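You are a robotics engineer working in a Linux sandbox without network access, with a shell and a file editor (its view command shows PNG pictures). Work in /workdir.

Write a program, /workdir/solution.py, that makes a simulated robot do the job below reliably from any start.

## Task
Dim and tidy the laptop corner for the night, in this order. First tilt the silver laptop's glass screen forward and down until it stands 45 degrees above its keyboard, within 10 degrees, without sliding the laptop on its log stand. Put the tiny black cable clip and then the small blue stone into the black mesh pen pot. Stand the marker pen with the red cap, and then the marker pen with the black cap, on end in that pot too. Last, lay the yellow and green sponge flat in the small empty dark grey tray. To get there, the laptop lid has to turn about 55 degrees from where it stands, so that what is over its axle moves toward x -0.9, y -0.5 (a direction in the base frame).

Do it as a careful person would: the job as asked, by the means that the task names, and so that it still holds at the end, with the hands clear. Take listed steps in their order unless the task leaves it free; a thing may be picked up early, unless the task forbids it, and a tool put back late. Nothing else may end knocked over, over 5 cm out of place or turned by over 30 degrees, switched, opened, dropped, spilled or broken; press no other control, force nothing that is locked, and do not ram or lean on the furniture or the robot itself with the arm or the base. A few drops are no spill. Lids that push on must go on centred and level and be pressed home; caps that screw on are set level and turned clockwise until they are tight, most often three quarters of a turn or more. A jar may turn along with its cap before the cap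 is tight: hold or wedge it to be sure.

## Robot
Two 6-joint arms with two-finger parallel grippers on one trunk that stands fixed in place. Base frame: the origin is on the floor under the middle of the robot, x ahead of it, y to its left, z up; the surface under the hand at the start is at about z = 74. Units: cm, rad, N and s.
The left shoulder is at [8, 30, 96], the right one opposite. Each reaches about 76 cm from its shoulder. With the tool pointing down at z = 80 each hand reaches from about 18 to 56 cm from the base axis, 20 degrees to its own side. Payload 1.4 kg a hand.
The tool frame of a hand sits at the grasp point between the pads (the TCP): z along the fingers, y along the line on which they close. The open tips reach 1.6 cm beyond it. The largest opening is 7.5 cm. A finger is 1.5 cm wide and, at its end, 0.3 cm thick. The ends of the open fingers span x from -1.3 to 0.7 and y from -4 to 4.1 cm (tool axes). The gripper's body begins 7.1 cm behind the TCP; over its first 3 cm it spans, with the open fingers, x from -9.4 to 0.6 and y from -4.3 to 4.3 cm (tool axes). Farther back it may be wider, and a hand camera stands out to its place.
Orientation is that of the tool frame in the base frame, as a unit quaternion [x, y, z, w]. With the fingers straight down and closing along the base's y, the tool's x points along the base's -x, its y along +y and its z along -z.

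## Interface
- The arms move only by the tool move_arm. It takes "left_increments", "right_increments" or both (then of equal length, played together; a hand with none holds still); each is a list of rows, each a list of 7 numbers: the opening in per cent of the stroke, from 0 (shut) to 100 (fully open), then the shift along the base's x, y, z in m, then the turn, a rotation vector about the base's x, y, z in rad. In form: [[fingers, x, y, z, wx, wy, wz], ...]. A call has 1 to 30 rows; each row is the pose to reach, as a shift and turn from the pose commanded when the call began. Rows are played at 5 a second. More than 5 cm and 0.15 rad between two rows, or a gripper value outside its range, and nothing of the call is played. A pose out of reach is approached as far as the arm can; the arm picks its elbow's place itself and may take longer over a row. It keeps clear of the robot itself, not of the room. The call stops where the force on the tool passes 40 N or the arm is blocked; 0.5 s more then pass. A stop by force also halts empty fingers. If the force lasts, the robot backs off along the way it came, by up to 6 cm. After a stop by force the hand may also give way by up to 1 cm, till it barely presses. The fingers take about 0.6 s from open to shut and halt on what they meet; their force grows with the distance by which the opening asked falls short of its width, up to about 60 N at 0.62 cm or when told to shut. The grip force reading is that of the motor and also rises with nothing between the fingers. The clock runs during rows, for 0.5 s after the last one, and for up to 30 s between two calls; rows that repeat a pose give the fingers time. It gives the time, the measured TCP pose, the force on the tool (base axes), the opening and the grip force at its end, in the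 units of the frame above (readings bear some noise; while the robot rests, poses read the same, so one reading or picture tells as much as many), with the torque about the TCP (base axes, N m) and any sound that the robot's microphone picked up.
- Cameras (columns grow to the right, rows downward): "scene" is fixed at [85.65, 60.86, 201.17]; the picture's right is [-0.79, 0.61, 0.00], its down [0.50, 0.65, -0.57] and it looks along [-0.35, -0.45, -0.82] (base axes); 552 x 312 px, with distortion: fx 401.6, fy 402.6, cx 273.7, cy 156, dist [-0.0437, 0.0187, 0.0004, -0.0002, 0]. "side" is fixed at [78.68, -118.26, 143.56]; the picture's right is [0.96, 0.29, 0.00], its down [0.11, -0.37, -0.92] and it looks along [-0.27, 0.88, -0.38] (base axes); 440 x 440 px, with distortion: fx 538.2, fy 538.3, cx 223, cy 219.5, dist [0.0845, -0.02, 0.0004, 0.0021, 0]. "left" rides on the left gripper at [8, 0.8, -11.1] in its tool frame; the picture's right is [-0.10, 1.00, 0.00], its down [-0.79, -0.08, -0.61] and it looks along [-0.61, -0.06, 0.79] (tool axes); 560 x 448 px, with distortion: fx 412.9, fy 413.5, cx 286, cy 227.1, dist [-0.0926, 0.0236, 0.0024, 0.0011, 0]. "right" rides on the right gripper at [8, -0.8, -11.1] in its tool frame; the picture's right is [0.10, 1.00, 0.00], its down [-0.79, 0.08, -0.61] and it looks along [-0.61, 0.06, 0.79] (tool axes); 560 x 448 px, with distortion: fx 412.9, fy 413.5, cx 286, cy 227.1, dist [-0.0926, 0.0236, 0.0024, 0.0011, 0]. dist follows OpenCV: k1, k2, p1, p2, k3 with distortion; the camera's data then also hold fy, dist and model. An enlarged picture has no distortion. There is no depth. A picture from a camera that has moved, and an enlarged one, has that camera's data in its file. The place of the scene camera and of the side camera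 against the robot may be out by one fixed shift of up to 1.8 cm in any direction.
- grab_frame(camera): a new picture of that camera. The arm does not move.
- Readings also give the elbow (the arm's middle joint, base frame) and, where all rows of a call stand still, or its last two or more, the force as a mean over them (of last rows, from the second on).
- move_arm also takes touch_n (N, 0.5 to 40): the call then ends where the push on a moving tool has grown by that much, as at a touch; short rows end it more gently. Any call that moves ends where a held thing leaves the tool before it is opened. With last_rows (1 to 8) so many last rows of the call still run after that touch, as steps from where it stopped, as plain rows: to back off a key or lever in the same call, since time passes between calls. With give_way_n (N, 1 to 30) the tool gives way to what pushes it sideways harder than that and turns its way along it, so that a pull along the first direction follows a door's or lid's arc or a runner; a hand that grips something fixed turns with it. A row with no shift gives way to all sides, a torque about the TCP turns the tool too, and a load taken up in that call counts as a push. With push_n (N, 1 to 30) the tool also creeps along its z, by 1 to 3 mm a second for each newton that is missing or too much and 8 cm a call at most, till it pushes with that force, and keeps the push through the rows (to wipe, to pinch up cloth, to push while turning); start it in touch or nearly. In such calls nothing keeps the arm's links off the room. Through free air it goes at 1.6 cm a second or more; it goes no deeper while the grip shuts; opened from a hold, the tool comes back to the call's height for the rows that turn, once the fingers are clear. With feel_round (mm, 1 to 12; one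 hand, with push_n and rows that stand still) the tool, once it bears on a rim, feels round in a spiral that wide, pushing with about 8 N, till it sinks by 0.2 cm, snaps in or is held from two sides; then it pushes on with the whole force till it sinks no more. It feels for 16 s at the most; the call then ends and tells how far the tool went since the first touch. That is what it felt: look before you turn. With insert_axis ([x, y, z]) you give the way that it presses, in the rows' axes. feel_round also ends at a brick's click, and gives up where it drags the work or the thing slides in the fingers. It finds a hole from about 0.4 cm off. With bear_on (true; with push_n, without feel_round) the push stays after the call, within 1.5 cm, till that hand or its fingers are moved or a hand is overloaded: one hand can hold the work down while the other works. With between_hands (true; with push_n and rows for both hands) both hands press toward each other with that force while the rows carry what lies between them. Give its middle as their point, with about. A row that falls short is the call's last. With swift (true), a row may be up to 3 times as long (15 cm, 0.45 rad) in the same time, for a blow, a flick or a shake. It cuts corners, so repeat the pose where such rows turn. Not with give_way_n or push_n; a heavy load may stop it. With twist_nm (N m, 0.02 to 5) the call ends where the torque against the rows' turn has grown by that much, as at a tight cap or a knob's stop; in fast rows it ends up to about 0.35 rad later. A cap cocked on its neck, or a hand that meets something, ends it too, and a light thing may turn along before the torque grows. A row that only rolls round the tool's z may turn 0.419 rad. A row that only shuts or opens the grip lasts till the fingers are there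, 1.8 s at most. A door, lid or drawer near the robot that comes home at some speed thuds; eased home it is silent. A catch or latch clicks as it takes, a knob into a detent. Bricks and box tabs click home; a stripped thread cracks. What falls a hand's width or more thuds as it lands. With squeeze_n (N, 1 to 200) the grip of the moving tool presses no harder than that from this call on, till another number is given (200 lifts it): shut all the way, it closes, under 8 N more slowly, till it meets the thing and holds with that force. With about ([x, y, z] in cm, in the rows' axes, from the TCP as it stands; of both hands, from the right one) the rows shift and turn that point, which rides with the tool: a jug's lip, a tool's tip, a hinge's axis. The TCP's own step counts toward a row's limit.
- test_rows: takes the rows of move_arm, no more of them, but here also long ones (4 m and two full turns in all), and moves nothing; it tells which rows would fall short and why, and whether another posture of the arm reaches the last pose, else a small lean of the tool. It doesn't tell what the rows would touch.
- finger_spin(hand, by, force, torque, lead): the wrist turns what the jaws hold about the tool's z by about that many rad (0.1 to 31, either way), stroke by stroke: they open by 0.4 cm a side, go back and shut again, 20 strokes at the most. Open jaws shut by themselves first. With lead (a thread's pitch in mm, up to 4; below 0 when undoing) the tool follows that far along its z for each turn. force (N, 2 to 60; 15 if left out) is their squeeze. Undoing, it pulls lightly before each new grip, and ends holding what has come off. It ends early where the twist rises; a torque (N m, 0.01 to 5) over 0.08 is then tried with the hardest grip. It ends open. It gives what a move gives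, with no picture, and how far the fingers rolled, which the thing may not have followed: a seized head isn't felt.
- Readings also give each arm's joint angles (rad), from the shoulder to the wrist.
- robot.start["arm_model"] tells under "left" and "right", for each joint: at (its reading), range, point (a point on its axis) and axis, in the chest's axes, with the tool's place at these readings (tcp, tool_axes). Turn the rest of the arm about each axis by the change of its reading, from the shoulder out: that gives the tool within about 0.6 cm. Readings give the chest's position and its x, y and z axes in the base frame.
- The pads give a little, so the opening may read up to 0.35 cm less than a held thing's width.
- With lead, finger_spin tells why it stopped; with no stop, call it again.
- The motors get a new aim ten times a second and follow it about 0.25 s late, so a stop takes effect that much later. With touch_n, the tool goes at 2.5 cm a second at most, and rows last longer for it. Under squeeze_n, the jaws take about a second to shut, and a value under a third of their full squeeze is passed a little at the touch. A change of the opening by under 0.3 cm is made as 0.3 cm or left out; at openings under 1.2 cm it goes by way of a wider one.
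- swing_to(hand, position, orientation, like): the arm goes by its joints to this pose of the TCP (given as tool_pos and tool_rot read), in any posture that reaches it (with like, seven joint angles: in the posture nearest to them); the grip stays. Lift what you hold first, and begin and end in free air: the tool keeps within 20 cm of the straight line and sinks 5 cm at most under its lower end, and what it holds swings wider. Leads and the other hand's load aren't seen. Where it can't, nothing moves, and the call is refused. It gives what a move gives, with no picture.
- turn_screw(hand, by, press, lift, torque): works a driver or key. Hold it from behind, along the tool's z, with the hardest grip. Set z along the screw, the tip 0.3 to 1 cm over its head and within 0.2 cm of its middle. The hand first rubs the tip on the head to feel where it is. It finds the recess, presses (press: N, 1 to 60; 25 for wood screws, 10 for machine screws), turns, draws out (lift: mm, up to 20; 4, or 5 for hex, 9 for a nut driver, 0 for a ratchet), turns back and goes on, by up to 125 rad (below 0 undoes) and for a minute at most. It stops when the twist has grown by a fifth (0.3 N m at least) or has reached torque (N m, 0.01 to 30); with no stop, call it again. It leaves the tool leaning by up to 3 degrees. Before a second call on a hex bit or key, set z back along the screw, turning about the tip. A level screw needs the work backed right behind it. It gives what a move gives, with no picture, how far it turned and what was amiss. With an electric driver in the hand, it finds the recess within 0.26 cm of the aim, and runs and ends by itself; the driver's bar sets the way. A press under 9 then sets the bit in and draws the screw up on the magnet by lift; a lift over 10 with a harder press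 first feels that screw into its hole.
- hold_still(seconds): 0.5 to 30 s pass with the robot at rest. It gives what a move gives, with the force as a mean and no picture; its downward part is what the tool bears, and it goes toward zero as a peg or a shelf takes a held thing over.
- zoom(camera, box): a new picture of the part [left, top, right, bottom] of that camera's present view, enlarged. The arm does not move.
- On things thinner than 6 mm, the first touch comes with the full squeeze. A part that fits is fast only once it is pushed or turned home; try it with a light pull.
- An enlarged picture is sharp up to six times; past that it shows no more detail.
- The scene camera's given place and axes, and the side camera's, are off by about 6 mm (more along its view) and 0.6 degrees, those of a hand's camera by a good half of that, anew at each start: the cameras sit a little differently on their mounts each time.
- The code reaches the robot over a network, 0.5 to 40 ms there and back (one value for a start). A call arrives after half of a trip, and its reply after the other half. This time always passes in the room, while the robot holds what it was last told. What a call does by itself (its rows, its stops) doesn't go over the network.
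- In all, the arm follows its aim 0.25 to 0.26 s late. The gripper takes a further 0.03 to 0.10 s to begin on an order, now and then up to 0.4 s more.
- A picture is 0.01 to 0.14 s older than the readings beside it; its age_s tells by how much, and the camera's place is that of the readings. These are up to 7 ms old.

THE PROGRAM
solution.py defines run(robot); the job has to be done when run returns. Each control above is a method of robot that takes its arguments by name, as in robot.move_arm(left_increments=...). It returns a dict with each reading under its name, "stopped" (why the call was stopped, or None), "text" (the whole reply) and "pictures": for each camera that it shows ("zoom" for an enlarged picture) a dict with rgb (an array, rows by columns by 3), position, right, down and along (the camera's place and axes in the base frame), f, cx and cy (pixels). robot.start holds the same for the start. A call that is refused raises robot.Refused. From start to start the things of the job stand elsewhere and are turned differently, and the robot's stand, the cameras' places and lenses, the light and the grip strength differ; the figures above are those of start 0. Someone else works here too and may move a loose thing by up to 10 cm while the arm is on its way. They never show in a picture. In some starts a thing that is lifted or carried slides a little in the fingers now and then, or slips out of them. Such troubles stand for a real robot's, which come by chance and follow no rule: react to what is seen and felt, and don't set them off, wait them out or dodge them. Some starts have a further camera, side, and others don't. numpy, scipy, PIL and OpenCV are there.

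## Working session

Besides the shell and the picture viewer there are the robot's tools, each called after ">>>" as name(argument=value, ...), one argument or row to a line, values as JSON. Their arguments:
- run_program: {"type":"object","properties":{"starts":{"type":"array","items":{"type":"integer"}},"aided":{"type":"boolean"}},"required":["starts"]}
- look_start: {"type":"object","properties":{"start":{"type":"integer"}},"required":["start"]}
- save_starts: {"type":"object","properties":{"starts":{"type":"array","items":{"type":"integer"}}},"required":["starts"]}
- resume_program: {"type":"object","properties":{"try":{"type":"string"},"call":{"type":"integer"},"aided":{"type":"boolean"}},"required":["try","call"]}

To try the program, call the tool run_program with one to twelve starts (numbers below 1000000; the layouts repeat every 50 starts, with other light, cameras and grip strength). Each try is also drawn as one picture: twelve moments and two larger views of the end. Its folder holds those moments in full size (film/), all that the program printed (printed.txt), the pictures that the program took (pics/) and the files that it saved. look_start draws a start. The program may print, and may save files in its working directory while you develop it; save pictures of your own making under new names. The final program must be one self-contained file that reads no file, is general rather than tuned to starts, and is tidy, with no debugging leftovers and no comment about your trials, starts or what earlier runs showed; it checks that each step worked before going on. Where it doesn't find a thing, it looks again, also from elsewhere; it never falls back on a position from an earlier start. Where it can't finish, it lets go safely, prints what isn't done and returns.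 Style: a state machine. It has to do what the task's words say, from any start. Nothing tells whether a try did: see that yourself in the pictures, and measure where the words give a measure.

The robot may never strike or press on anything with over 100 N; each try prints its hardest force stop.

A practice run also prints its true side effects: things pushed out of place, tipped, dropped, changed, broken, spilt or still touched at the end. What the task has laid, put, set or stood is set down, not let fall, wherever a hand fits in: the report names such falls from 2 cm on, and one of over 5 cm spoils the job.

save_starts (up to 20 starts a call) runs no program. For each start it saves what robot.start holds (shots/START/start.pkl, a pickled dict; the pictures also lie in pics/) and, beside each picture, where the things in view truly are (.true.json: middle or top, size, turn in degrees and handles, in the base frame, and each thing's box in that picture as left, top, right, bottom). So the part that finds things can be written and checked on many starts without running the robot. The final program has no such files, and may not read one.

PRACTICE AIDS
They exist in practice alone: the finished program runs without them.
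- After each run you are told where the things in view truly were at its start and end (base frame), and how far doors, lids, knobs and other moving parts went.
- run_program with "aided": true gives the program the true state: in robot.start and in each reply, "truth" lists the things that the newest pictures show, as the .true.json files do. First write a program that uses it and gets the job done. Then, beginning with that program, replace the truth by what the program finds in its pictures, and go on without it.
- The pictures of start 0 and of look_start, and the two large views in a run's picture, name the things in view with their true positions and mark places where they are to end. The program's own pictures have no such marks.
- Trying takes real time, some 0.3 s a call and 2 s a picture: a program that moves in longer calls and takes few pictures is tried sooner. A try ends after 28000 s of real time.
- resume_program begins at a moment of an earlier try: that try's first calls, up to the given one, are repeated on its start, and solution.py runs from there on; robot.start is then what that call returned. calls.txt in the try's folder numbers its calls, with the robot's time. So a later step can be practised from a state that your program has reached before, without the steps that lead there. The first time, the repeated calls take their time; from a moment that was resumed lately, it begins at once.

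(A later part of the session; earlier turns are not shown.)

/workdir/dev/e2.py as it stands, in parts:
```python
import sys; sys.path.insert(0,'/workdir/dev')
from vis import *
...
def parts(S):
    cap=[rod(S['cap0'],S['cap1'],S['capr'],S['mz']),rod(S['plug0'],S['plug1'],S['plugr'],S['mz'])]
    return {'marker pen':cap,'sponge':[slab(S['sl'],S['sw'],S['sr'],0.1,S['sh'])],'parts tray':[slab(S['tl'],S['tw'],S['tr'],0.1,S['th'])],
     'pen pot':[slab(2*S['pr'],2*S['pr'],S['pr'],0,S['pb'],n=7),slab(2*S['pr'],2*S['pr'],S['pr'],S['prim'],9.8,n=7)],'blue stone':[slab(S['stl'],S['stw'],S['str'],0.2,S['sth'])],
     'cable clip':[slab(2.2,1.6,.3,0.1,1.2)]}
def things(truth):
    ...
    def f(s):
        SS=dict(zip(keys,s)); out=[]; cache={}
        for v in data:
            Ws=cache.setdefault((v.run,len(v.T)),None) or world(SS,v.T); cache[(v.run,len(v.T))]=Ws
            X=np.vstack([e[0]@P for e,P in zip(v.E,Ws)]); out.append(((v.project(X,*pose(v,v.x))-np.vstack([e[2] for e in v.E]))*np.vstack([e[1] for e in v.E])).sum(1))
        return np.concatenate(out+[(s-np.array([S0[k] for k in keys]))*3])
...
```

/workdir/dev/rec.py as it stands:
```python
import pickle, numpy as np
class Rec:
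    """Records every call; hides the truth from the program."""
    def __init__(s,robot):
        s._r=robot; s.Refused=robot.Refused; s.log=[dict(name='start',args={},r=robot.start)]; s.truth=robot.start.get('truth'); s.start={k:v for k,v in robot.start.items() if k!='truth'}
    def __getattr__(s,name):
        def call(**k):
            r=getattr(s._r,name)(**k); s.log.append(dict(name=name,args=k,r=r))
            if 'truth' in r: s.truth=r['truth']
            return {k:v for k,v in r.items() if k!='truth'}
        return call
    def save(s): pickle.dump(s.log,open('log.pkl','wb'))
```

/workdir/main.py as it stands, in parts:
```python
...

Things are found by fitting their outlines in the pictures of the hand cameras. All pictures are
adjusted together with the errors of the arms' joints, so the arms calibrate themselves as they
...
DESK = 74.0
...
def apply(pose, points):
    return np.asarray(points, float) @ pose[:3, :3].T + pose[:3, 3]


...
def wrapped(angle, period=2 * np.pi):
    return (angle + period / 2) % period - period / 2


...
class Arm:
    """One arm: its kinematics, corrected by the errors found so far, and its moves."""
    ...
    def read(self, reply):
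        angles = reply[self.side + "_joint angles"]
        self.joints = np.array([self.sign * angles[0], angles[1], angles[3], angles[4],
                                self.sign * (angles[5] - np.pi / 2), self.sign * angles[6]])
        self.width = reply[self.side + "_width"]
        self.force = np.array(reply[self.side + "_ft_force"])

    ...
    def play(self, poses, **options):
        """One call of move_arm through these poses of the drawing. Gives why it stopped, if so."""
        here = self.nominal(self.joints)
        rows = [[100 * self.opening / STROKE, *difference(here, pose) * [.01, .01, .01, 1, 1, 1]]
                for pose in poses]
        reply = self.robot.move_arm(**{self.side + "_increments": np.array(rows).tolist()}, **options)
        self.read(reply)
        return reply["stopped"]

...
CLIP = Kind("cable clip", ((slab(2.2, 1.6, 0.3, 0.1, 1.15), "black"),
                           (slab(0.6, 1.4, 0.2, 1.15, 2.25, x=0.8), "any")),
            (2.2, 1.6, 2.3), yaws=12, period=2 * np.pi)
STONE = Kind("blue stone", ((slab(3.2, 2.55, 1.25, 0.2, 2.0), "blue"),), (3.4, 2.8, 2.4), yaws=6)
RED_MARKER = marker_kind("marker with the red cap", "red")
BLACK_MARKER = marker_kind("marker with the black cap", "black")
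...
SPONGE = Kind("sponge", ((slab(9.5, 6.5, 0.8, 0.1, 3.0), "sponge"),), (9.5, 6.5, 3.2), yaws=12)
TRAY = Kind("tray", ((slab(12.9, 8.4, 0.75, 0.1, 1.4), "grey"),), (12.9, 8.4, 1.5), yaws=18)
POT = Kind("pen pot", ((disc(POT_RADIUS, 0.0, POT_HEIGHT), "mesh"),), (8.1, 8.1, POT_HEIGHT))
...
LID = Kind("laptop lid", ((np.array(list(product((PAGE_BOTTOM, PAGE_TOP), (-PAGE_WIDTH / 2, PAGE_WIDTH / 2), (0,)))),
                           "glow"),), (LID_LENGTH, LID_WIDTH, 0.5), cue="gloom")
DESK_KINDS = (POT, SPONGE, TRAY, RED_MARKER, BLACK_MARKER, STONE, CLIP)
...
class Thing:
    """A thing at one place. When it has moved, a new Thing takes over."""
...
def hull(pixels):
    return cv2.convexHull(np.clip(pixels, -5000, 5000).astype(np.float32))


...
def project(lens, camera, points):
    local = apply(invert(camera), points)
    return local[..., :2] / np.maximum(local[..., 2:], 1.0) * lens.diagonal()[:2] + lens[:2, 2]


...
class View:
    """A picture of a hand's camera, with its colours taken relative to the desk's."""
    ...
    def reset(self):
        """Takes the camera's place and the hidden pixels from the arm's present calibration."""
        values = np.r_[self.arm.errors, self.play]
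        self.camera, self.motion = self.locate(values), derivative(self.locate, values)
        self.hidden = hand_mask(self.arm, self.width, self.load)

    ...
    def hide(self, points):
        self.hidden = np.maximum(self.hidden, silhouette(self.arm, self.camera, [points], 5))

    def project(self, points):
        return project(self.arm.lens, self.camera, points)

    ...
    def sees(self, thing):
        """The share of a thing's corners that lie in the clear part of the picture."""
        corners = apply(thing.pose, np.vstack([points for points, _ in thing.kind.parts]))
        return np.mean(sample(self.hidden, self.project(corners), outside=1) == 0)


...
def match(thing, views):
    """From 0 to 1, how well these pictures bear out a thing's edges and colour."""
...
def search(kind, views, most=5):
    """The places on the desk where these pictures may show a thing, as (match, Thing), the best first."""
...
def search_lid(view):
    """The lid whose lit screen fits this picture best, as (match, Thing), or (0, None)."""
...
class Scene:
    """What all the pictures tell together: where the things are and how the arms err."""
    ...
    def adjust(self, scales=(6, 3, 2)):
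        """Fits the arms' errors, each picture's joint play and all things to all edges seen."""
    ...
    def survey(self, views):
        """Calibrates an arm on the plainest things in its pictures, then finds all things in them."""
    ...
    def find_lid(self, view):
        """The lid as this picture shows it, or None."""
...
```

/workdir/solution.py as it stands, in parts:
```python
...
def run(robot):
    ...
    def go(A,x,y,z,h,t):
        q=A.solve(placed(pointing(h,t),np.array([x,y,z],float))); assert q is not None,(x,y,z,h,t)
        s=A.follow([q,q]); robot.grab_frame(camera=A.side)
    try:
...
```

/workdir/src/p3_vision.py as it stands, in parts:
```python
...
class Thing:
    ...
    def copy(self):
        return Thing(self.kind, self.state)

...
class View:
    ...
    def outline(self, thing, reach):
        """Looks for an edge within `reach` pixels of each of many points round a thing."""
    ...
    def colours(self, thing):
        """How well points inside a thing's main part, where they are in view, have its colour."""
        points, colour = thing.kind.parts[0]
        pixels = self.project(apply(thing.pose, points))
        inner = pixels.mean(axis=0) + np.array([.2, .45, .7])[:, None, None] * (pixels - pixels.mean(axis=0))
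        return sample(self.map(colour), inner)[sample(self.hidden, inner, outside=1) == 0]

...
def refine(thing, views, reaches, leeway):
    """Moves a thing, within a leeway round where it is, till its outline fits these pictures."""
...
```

>>> run_program(
  starts=[3,12,27],
  aided=true,
)

```text
start 3: the program ran to its end; ended at 35 s after 29 calls; force stops 0; side effects: none; picture: runs/012_start3/film.png
truly, at the start (base frame, cm): laptop lid middle [59.0, 22.9, 95.8], turned to 100.1 degrees (shut 0.0, open 125.0); cable clip middle [31.6, -26.6, 75.1], turned -110.0 degrees; pen pot middle [55.1, -14.0, 78.9], turned 82.0 degrees; blue stone middle [28.3, -17.2, 75.2], turned 176.0 degrees; marker pen middle [41.8, -37.0, 74.9], turned 63.0 degrees; pen pot top [55.1, -14.0, 74.4], turned 82.0 degrees; marker pen middle [38.9, -8.4, 74.9], turned -4.0 degrees; sponge middle [37.0, -16.9, 75.6]; parts tray top [56.0, -27.0, 74.3], turned -90.0 degrees; laptop control key middle [39.7, 27.0, 84.2], slid to -0.0 (shut 0.0, open 0.2); laptop shift key middle [42.1, 27.1, 84.2], slid to -0.0 (shut 0.0, open 0.2); laptop caps key middle [43.5, 29.2, 84.2], slid to -0.0 (shut 0.0, open 0.2); laptop function key middle [40.8, 25.1, 84.2], slid to -0.0 (shut 0.0, open 0.2); laptop a key middle [44.6, 27.3, 84.2], slid to -0.0 (shut 0.0, open 0.2); laptop tab key middle [45.3, 30.2, 84.2], slid to -0.0 (shut 0.0, open 0.2); laptop q key middle [46.4, 28.3, 84.2], slid to -0.0 (shut 0.0, open 0.2)
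truly, at the end (base frame, cm): laptop lid middle [59.0, 22.9, 95.8], turned to 100.1 degrees (shut 0.0, open 125.0); cable clip middle [31.6, -26.6, 75.1], turned -110.0 degrees; pen pot middle [55.1, -14.0, 78.9], turned 82.0 degrees; blue stone middle [28.3, -17.2, 75.2], turned 176.0 degrees; marker pen middle [41.8, -37.0, 74.9], turned 63.0 degrees; pen pot top [55.1, -14.0, 74.4], turned 82.0 degrees; marker pen middle [38.9, -8.4, 74.9], turned -4.0 degrees; sponge middle [37.0, -16.9, 75.6]; parts tray top [56.0, -27.0, 74.3], turned -90.0 degrees; laptop alt key middle [41.9, 23.2, 84.2], slid to -0.0 (shut 0.0, open 0.2); laptop space key middle [45.7, 16.6, 84.2], slid to -0.0 (shut 0.0, open 0.2); laptop function key middle [40.8, 25.1, 84.2], slid to -0.0 (shut 0.0, open 0.2); laptop control key middle [39.7, 27.0, 84.2], slid to -0.0 (shut 0.0, open 0.2); laptop c key middle [46.0, 20.5, 84.2], slid to -0.0 (shut 0.0, open 0.2); laptop x key middle [44.9, 22.4, 84.2], slid to -0.0 (shut 0.0, open 0.2); laptop middle [47.9, 14.5, 83.5], turned -60.0 degrees
truly, parts that move: laptop lid turns from 0 (shut) to 125 (open) degrees: 100.1 at the start, 100.1 to 100.1 on the way, 100.1 at the end; laptop control key slides from 0 (shut) to 2 (open) mm: -0 at the start, -0 to -0 on the way, -0 at the end; laptop shift key slides from 0 (shut) to 2 (open) mm: -0 at the start, -0 to -0 on the way, -0 at the end; laptop caps key slides from 0 (shut) to 2 (open) mm: -0 at the start, -0 to -0 on the way, -0 at the end; laptop function key slides from 0 (shut) to 2 (open) mm: -0 at the start, -0 to -0 on the way, -0 at the end; laptop a key slides from 0 (shut) to 2 (open) mm: -0 at the start, -0 to -0 on the way, -0 at the end; laptop tab key slides from 0 (shut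) to 2 (open) mm: -0 at the start, -0 to -0 on the way, -0 at the end; laptop q key slides from 0 (shut) to 2 (open) mm: -0 at the start, -0 to -0 on the way, -0 at the end

start 12: the program ran to its end; ended at 35 s after 29 calls; force stops 0; side effects: none; picture: runs/012_start12/film.png
truly, at the start (base frame, cm): laptop lid middle [64.0, 27.9, 95.8], turned to 100.1 degrees (shut 0.0, open 125.0); cable clip middle [42.0, -32.0, 75.1], turned -32.0 degrees; pen pot middle [62.0, -7.0, 78.9], turned -90.0 degrees; blue stone middle [45.4, -15.0, 75.2], turned 16.0 degrees; marker pen middle [48.0, -32.4, 74.9], turned 101.0 degrees; pen pot top [62.0, -7.0, 74.4], turned -90.0 degrees; marker pen middle [59.0, -15.7, 74.9], turned -176.0 degrees; sponge middle [36.7, -23.3, 75.6]; parts tray top [59.8, -26.4, 74.3], turned 88.0 degrees; laptop control key middle [44.7, 32.0, 84.2], slid to -0.0 (shut 0.0, open 0.2); laptop function key middle [45.8, 30.1, 84.2], slid to -0.0 (shut 0.0, open 0.2); laptop alt key middle [46.9, 28.2, 84.2], slid to -0.0 (shut 0.0, open 0.2); laptop shift key middle [47.1, 32.1, 84.2], slid to -0.0 (shut 0.0, open 0.2); laptop z key middle [48.8, 29.3, 84.2], slid to -0.0 (shut 0.0, open 0.2); laptop caps key middle [48.5, 34.2, 84.2], slid to -0.0 (shut 0.0, open 0.2); laptop a key middle [49.6, 32.3, 84.2], slid to -0.0 (shut 0.0, open 0.2)
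truly, at the end (base frame, cm): laptop lid middle [64.0, 27.9, 95.8], turned to 100.1 degrees (shut 0.0, open 125.0); cable clip middle [42.0, -32.0, 75.1], turned -32.0 degrees; pen pot middle [62.0, -7.0, 78.9], turned -90.0 degrees; blue stone middle [45.4, -15.0, 75.2], turned 16.0 degrees; marker pen middle [48.0, -32.4, 74.9], turned 101.0 degrees; pen pot top [62.0, -7.0, 74.4], turned -90.0 degrees; marker pen middle [59.0, -15.7, 74.9], turned -176.0 degrees; sponge middle [36.7, -23.3, 75.6]; parts tray top [59.8, -26.4, 74.3], turned 88.0 degrees; laptop space key middle [50.7, 21.6, 84.2], slid to -0.0 (shut 0.0, open 0.2); laptop alt key middle [46.9, 28.2, 84.2], slid to -0.0 (shut 0.0, open 0.2); laptop function key middle [45.8, 30.1, 84.2], slid to -0.0 (shut 0.0, open 0.2); laptop middle [52.9, 19.5, 83.5], turned -60.0 degrees; laptop right alt key middle [54.6, 14.9, 84.2], slid to -0.0 (shut 0.0, open 0.2); laptop control key middle [44.7, 32.0, 84.2], slid to -0.0 (shut 0.0, open 0.2); laptop v key middle [52.1, 23.6, 84.2], slid to -0.0 (shut 0.0, open 0.2)
truly, parts that move: laptop lid turns from 0 (shut) to 125 (open) degrees: 100.1 at the start, 100.1 to 100.1 on the way, 100.1 at the end; laptop control key slides from 0 (shut) to 2 (open) mm: -0 at the start, -0 to -0 on the way, -0 at the end; laptop function key slides from 0 (shut) to 2 (open) mm: -0 at the start, -0 to -0 on the way, -0 at the end; laptop alt key slides from 0 (shut) to 2 (open) mm: -0 at the start, -0 to -0 on the way, -0 at the end; laptop shift key slides from 0 (shut) to 2 (open) mm: -0 at the start, -0 to -0 on the way, -0 at the end; laptop z key slides from 0 (shut) to 2 (open) mm: -0 at the start, -0 to -0 on the way, -0 at the end; laptop caps key slides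 from 0 (shut) to 2 (open) mm: -0 at the start, -0 to -0 on the way, -0 at the end; laptop a key slides from 0 (shut) to 2 (open) mm: -0 at the start, -0 to -0 on the way, -0 at the end

start 27: the program ran to its end; ended at 35 s after 29 calls; force stops 0; side effects: none; picture: runs/012_start27/film.png
truly, at the start (base frame, cm): laptop lid middle [64.0, 27.9, 95.8], turned to 100.1 degrees (shut 0.0, open 125.0); cable clip middle [35.3, -32.1, 75.1], turned 85.0 degrees; pen pot middle [59.8, -10.0, 78.9], turned 79.0 degrees; blue stone middle [35.6, -4.0, 75.2], turned -165.0 degrees; marker pen middle [41.6, -24.6, 74.9], turned 33.0 degrees; pen pot top [59.8, -10.0, 74.4], turned 79.0 degrees; marker pen middle [48.6, -10.8, 74.9], turned -124.0 degrees; sponge middle [38.0, -12.0, 75.6]; parts tray top [57.4, -26.6, 74.3], turned 58.0 degrees; laptop control key middle [44.7, 32.0, 84.2], slid to -0.0 (shut 0.0, open 0.2); laptop function key middle [45.8, 30.1, 84.2], slid to -0.0 (shut 0.0, open 0.2); laptop alt key middle [46.9, 28.2, 84.2], slid to -0.0 (shut 0.0, open 0.2); laptop shift key middle [47.1, 32.1, 84.2], slid to -0.0 (shut 0.0, open 0.2); laptop z key middle [48.8, 29.3, 84.2], slid to -0.0 (shut 0.0, open 0.2); laptop caps key middle [48.5, 34.2, 84.2], slid to -0.0 (shut 0.0, open 0.2); laptop a key middle [49.6, 32.3, 84.2], slid to -0.0 (shut 0.0, open 0.2)
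truly, at the end (base frame, cm): laptop lid middle [64.0, 27.9, 95.8], turned to 100.1 degrees (shut 0.0, open 125.0); cable clip middle [35.3, -32.1, 75.1], turned 85.0 degrees; pen pot middle [59.8, -10.0, 78.9], turned 79.0 degrees; blue stone middle [35.6, -4.0, 75.2], turned -165.0 degrees; marker pen middle [41.6, -24.6, 74.9], turned 33.0 degrees; pen pot top [59.8, -10.0, 74.4], turned 79.0 degrees; marker pen middle [48.6, -10.8, 74.9], turned -124.0 degrees; sponge middle [38.0, -12.0, 75.6]; parts tray top [57.4, -26.6, 74.3], turned 58.0 degrees; laptop space key middle [50.7, 21.6, 84.2], slid to -0.0 (shut 0.0, open 0.2); laptop alt key middle [46.9, 28.2, 84.2], slid to -0.0 (shut 0.0, open 0.2); laptop function key middle [45.8, 30.1, 84.2], slid to -0.0 (shut 0.0, open 0.2); laptop middle [52.9, 19.5, 83.5], turned -60.0 degrees; laptop control key middle [44.7, 32.0, 84.2], slid to -0.0 (shut 0.0, open 0.2); laptop right alt key middle [54.6, 14.9, 84.2], slid to -0.0 (shut 0.0, open 0.2); laptop c key middle [51.0, 25.5, 84.2], slid to -0.0 (shut 0.0, open 0.2)
truly, parts that move: laptop lid turns from 0 (shut) to 125 (open) degrees: 100.1 at the start, 100.1 to 100.1 on the way, 100.1 at the end; laptop control key slides from 0 (shut) to 2 (open) mm: -0 at the start, -0 to -0 on the way, -0 at the end; laptop function key slides from 0 (shut) to 2 (open) mm: -0 at the start, -0 to -0 on the way, -0 at the end; laptop alt key slides from 0 (shut) to 2 (open) mm: -0 at the start, -0 to -0 on the way, -0 at the end; laptop shift key slides from 0 (shut) to 2 (open) mm: -0 at the start, -0 to -0 on the way, -0 at the end; laptop z key slides from 0 (shut) to 2 (open) mm: -0 at the start, -0 to -0 on the way, -0 at the end; laptop caps key slides from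 0 (shut) to 2 (open) mm: -0 at the start, -0 to -0 on the way, -0 at the end; laptop a key slides from 0 (shut) to 2 (open) mm: -0 at the start, -0 to -0 on the way, -0 at the end
```

```bash
cd /workdir
cat > dev/off.py <<'E'
import sys,pickle,time,json; sys.path[:0]=['/workdir','/workdir/dev']
from main import *
import main
from e2 import things
np.set_printoptions(precision=2,suppress=True,linewidth=170)
class R: pass
NAMES={CLIP:'cable clip',STONE:'blue stone',RED_MARKER:'marker pen',BLACK_MARKER:'marker pen',SPONGE:'sponge',TRAY:'parts tray',POT:'pen pot'}
def true_things(truth):
    T=things(truth); o={}
    for K in DESK_KINDS:
        tt=[t for t in T if t[0]==NAMES[K]]
        if tt: t=tt[-1] if K is BLACK_MARKER else tt[0]; o[K]=Thing(K,(*t[1],DESK,t[2],0))
    for t in truth:
        if t['name']=='laptop lid': o[LID]=Thing(LID,(*t['pivot'],np.radians(210),np.radians(t['now'])))
    return o
def load(d):
    L=pickle.load(open(f'/workdir/runs/{d}/log.pkl','rb')); rb=R(); rb.start=L[0]['r']; return L,{s:Arm(rb,s) for s in('right','left')}
def views(L,arms):
    for o in L[1:]:
        if o['name']=='move_arm':
            for a in arms.values(): a.read(o['r'])
        if o['name']=='grab_frame' and o['args']['camera'] in arms:
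            s=o['args']['camera']; yield View(arms[s],o['r']['pictures'][s])
def draw(v,ths,label=''):
    im=np.clip(v.rgb[:,:,::-1]*1.3,0,255).astype(np.uint8); im[v.hidden>0]//=2
    for t in ths:
        for p,_ in t.kind.parts: cv2.polylines(im,[(hull(v.project(apply(t.pose,p)))*16).astype(np.int32)],True,(0,255,255),1,cv2.LINE_AA,4)
    cv2.putText(im,label,(5,440),0,.8,(0,255,255)); return im
def sheet(ims,n=4,f=.75,name='a'):
    ims=[cv2.resize(i,None,fx=f,fy=f,interpolation=cv2.INTER_AREA) for i in ims]; ims+=[ims[0]*0]*(-len(ims)%n)
    cv2.imwrite(f'/workdir/view/{name}.png',np.vstack([np.hstack(ims[i:i+n]) for i in range(0,len(ims),n)]))
E
cat > dev/t4.py <<'E'
from off import *
for d in sys.argv[1:]:
    L,arms=load(d); T=true_things(L[0]['r']['truth']); S=Scene(list(arms.values())); g=views(L,arms); V=[next(g) for _ in range(8)]
    t0=time.time(); S.survey(V); A=arms['right']; print(d,'time',round(time.time()-t0,1),'leeway',A.mount_leeway,'err',A.errors[:6],A.errors[12:])
    for K in DESK_KINDS:
        t=S.things.get(K)
        if t is None: print('  MISSING',K.name,[(round(q,2),f.state[:2].round()) for q,f in search(K,V)]); continue
        for v in V: v.reset() if K is POT else 0
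        print(f'  {K.name:26s}',t.state[:2]-T[K].state[:2],int(np.degrees(wrapped(t.state[3]-T[K].state[3],K.period))),'n',sum(t in v.outlines for v in V),'all',[round(float(q),2) for q,f in search(K,V)],'each',np.array([match(t,[v]) for v in V if v.sees(t)>.7]))
        if K is POT: [v.hide(apply(t.pose,POT.parts[0][0])) for v in V]
    W=list(g)
    for v in W:
        q,l=search_lid(v); print('  lid',v.arm.side,round(q,2),None if l is None else (l.state-T[LID].state)*[1,1,1,57,57])
        S.find_lid(v)
    if LID in S.things: print('  LID',(S.things[LID].state-T[LID].state)*[1,1,1,57,57])
    cl=cv2.resize(cv2.applyColorMap(np.clip(S.clutter*12+128,0,255).astype(np.uint8),2)//(1+(S.clutter<0)[...,None]).astype(np.uint8),(560,448))
    sheet([draw(v,S.things.values()) for v in V+W]+[cl],name=d)
E
cd dev && python3 t4.py 012_start3 012_start12 012_start27
```

```text
012_start3 time 16.1 leeway 0.1 err [-0.04 -0.07  0.3   0.34 -1.12  0.87] [-0.   -0.    0.98 -0.04  0.62  0.19  0.94 -0.18 -0.74]
  MISSING pen pot [(np.float64(0.72), array([ 55., -14.])), (np.float64(0.17), array([ 55., -30.])), (np.float64(0.08), array([39.,  5.])), (np.float64(0.06), array([ 35., -17.])), (np.float64(0.02), array([64., -1.]))]
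  sponge                     [-0.39 -0.05] 1 n 5 all [0.98] each [0.96 1.  ]
  tray                       [-0.61  0.18] 3 n 6 all [0.66, 0.4, 0.29, 0.24, 0.17] each [0.6  0.43 0.78 0.79]
  marker with the red cap    [-0.21 -0.11] 0 n 5 all [0.9, 0.9, 0.56, 0.56, 0.37] each [0.9  0.78 0.88]
  marker with the black cap  [-0.62  0.14] 0 n 4 all [0.92, 0.45, 0.39, 0.3, 0.21] each [0.92 0.86]
  MISSING blue stone [(np.float64(0.4), array([ 28., -17.])), (np.float64(0.39), array([ 52., -22.])), (np.float64(0.31), array([ 44., -60.])), (np.float64(0.25), array([63., 10.])), (np.float64(0.24), array([ 33., -18.]))]
  cable clip                 [-0.26 -0.14] -1 n 4 all [0.72, 0.55, 0.47, 0.42, 0.39] each [0.81 0.73 0.61 0.78]
  lid right 0.84 [  0.43   1.86   0.14   4.83 -25.25]
  lid right 0.84 [  -1.78    3.28    0.19 -184.83  -19.87]
  lid right 0.0 None
  lid left 0.77 [-2.57  0.42  0.57 -2.55 14.16]
  lid left 0.78 [-0.76  0.07 -0.33 -1.57  8.59]
  lid left 0.67 [ -0.13   1.53   0.25  -2.55 -25.9 ]
  LID [ -6.88   7.2    0.8   -5.93 -40.03]
012_start12 time 17.8 leeway 0.1 err [ 0.04 -0.66  0.4   0.54 -0.43 -1.56] [-0.   -0.    0.81 -0.19 -0.41 -0.13  0.7  -0.4  -1.03]
  pen pot                    [-0.27  0.16] 78 n 4 all [0.73, 0.2, 0.11, 0.08, 0.01] each [0.67]
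  sponge                     [-0.08 -0.01] 0 n 6 all [0.87, 0.4] each [0.77 0.83 0.98 0.9 ]
  tray                       [-0.24  0.14] 3 n 4 all [0.62, 0.35, 0.33, 0.29, 0.23] each [0.78]
  marker with the red cap    [-0.16  0.02] 0 n 6 all [0.75, 0.62, 0.52, 0.41, 0.34] each [0.8  0.68 0.75 0.76]
  marker with the black cap  [-8.8  -0.02] 173 n 5 all [0.69, 0.66, 0.43, 0.25, 0.22] each [0.7  0.68 0.74 0.76 0.63]
  MISSING blue stone [(np.float64(0.84), array([ 45., -15.])), (np.float64(0.36), array([ 57., -21.])), (np.float64(0.27), array([ 55., -16.])), (np.float64(0.16), array([ 49., -54.])), (np.float64(0.05), array([64., 10.]))]
  cable clip                 [-0.09  0.03] 0 n 5 all [0.78, 0.62, 0.53, 0.53, 0.46] each [0.82 0.73 0.73 0.84 0.76]
  lid right 0.86 [-0.69  2.72 -0.15 -1.83 -0.48]
  lid right 0.87 [-1.07  3.62 -0.14 -5.67 -0.85]
  lid right 0.0 None
  lid left 0.45 [  -3.87    2.85   -2.19 -200.56  -39.95]
  lid left 0.0 None
  lid left 0.57 [ -4.03   1.65  -0.17 -17.18  19.45]
  LID [ 0.25  2.02 -0.07 -2.69  0.13]
012_start27 time 18.2 leeway 0.1 err [ 0.04 -0.14  0.25 -0.2   0.94 -0.83] [-0.    0.    0.91  0.31  0.35 -0.14  0.99  0.01 -0.78]
  pen pot                    [ 0.06 -0.08] -85 n 5 all [0.78, 0.32, 0.21, 0.11, 0.07] each [0.77 0.63]
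  sponge                     [0.09 0.11] 0 n 4 all [0.98, 0.41, 0.0, 0.0] each [0.93 0.97]
  tray                       [ 0.06 -0.13] 0 n 6 all [0.94, 0.3, 0.24, 0.22, 0.2] each [0.89 1.   0.97]
  marker with the red cap    [-0.08  0.07] 0 n 5 all [0.81, 0.68, 0.44, 0.42, 0.38] each [0.92 0.68 0.72 0.76 0.85]
  MISSING marker with the black cap [(np.float64(0.71), array([ 49., -11.])), (np.float64(0.59), array([ 44., -18.])), (np.float64(0.41), array([ 61., -28.])), (np.float64(0.24), array([ 57., -36.])), (np.float64(0.21), array([31., -6.]))]
  blue stone                 [0.16 0.19] 16 n 3 all [0.83, 0.38, 0.37, 0.15, 0.0] each [0.7  0.89 0.92]
  cable clip                 [-0.07 -0.01] -2 n 5 all [0.83, 0.59, 0.58, 0.53, 0.46] each [0.84 0.79 0.85 0.87]
  lid right 0.85 [ 0.6  -0.27  0.22  9.01  3.17]
  lid right 0.89 [-0.19  2.95 -0.05 -5.62 -0.78]
  lid right 0.0 None
  lid left 0.78 [-3.49 -1.37  0.09 -0.75 15.6 ]
  lid left 0.79 [-0.09 -0.82 -0.6  -4.47  2.19]
  lid left 0.74 [-2.57 -0.78 -0.07 -1.48 13.43]
  LID [ 0.06  0.98 -0.   -2.32  0.89]
```

View /workdir/view/012_start3.png

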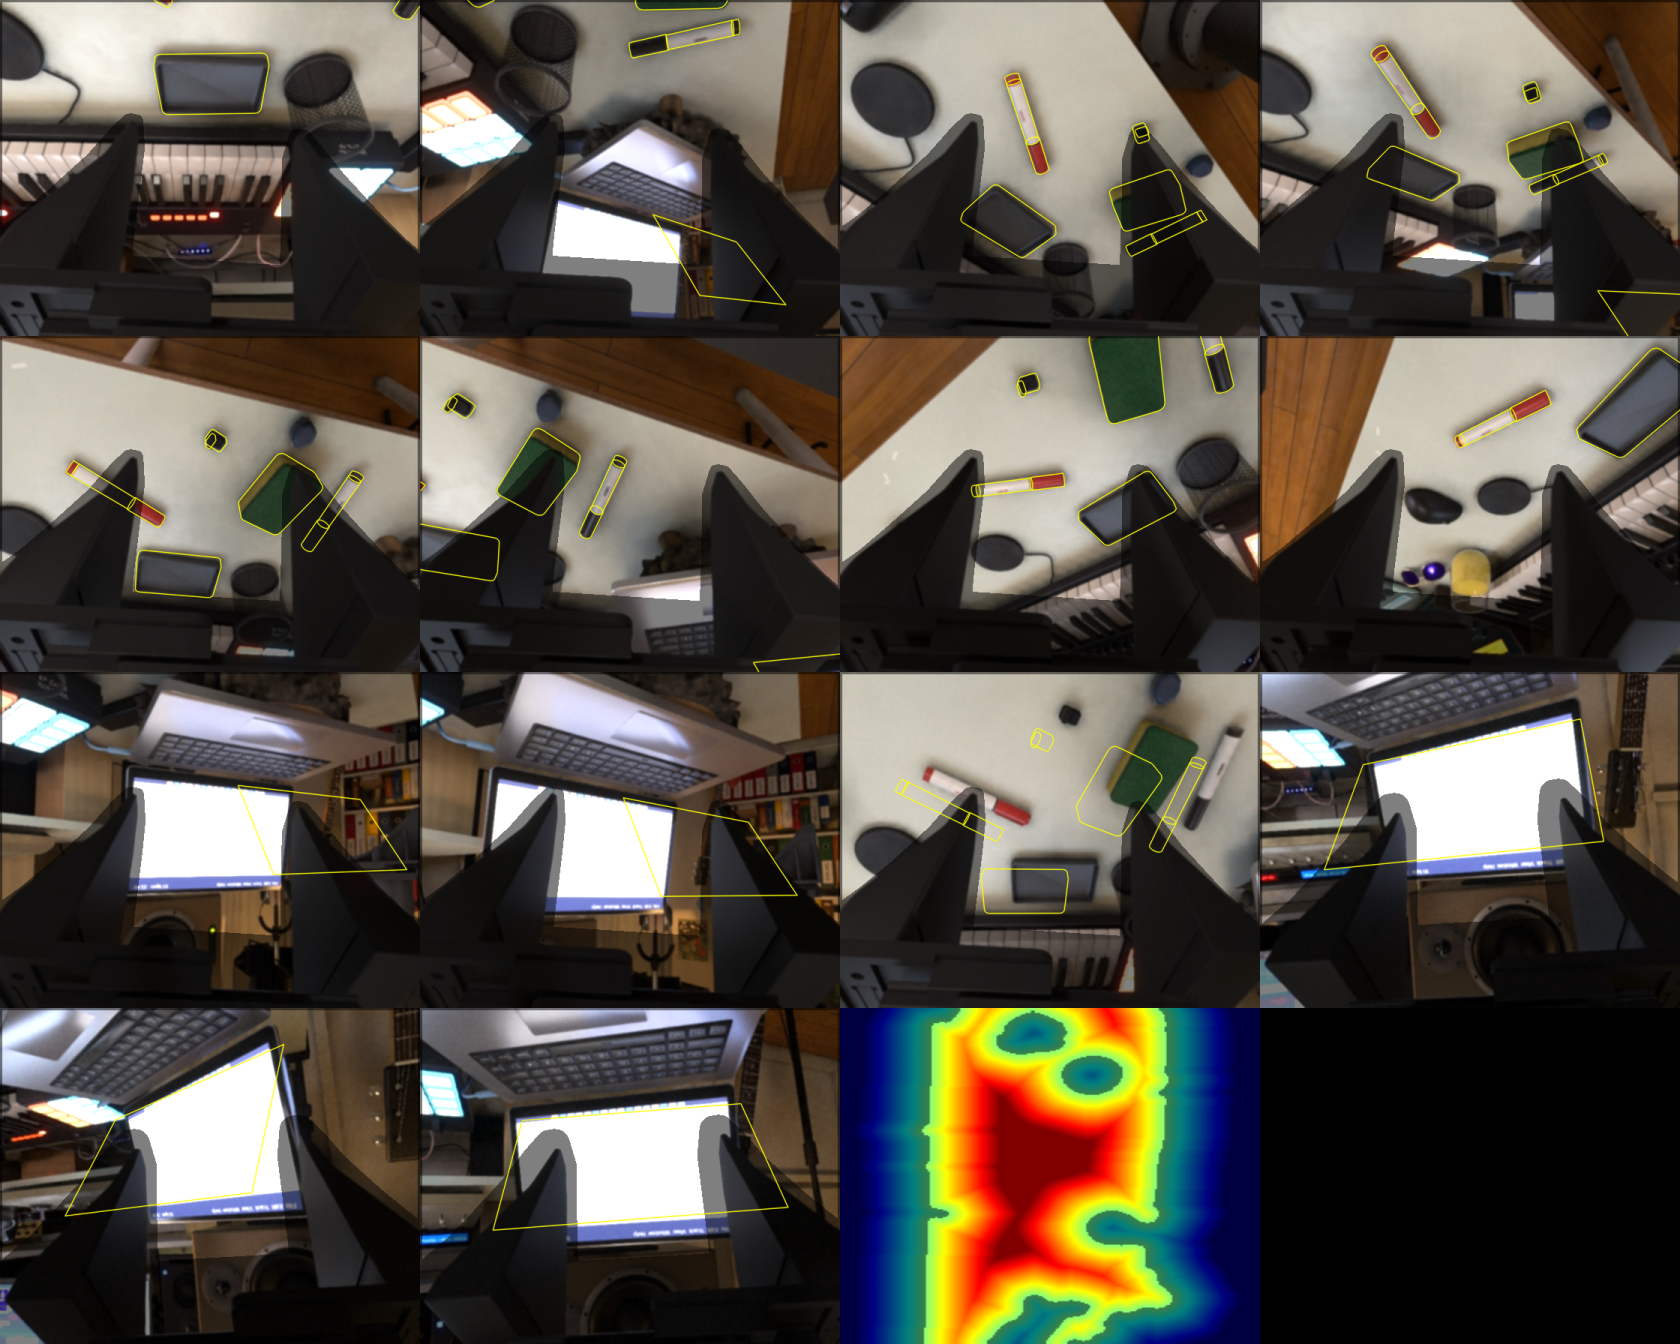

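```bash
cd /workdir/dev && cat >> off.py <<'E'
def crop(v,t,half,size=280,reach=4,gain=1.6):
    u=v.project(t.state[:3]+[0,0,t.kind.size[2]/2]); h=half*413/np.linalg.norm(t.state[:3]-v.camera[:3,3]); k=size/2/h
    M=np.array([[k,0,size/2-k*u[0]],[0,k,size/2-k*u[1]]]); im=np.clip(v.rgb[:,:,::-1]*gain,0,255).astype(np.uint8); im[v.hidden>0]//=2
    im=cv2.warpAffine(im,M,(size,size),flags=cv2.INTER_CUBIC); f=lambda p:p@M[:,:2].T+M[:,2]
    for p,_ in t.kind.parts: cv2.polylines(im,[(hull(f(v.project(apply(t.pose,p))))*16).astype(np.int32)],True,(0,255,255),1,cv2.LINE_AA,4)
    for p in f(v.outline(t,reach).pixels): cv2.circle(im,tuple(p.round().astype(int).tolist()),2,(0,0,255),-1)
    c=v.colours(t); cv2.putText(im,f'{match(t,[v]):.2f} c{c.mean() if len(c) else 0:.2f}',(3,14),0,.5,(255,0,255)); return im
def calibrated(d,n=8):
    """views calibrated on the true things"""
    L,arms=load(d); T=true_things(L[0]['r']['truth']); S=Scene(list(arms.values())); g=views(L,arms); V=[next(g) for _ in range(n)]
    S.survey(V)
    for t in T.values(): t.leeway=np.array([.05,.05,.03,.01,1e-3])
    for it in range(3):
        for v in V:
            v.outlines={}; v.reset()
            for K in DESK_KINDS:
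                s=refine(T[K].copy(),[v],(10,6,4),NEARBY)
                if match(s,[v])>.45: v.outlines[T[K]]=v.outline(s,3)
        S.adjust()
    return S,T,V
E
cat > t5.py <<'E'
from off import *
D={d:calibrated(d) for d in ('012_start3','012_start12','012_start27')}
out=[]
for K,h in((TRAY,8.5),(STONE,3),(POT,9),(BLACK_MARKER,8)):
    for d,(S,T,V) in D.items():
        out+=[crop(v,T[K],h) for v in sorted(V,key=lambda v:-v.sees(T[K]))[:2]]
sheet(out,6,1)
for d,(S,T,V) in D.items(): print(V[0].arm.errors)
E
python3 t5.py
```

```text
[-1.08 -0.8   0.42  0.32 -1.08  0.92  0.   -0.01  0.36  0.59  0.95  0.    0.21  0.23  0.77  0.36  0.13  0.13  0.82  0.12 -1.03]
[-0.27 -0.64  0.51  0.49 -0.43 -1.54  0.   -0.09  0.46  0.84  0.8   0.    0.13 -0.06  0.81  0.09 -0.55 -0.25  0.89  0.   -0.99]
[ 0.91 -0.4   0.14 -0.11  0.95 -0.79  0.   -0.05  0.2   0.47  0.64  0.    0.18 -0.07  0.78  0.34  0.23 -0.18  0.9   0.15 -0.68]
```

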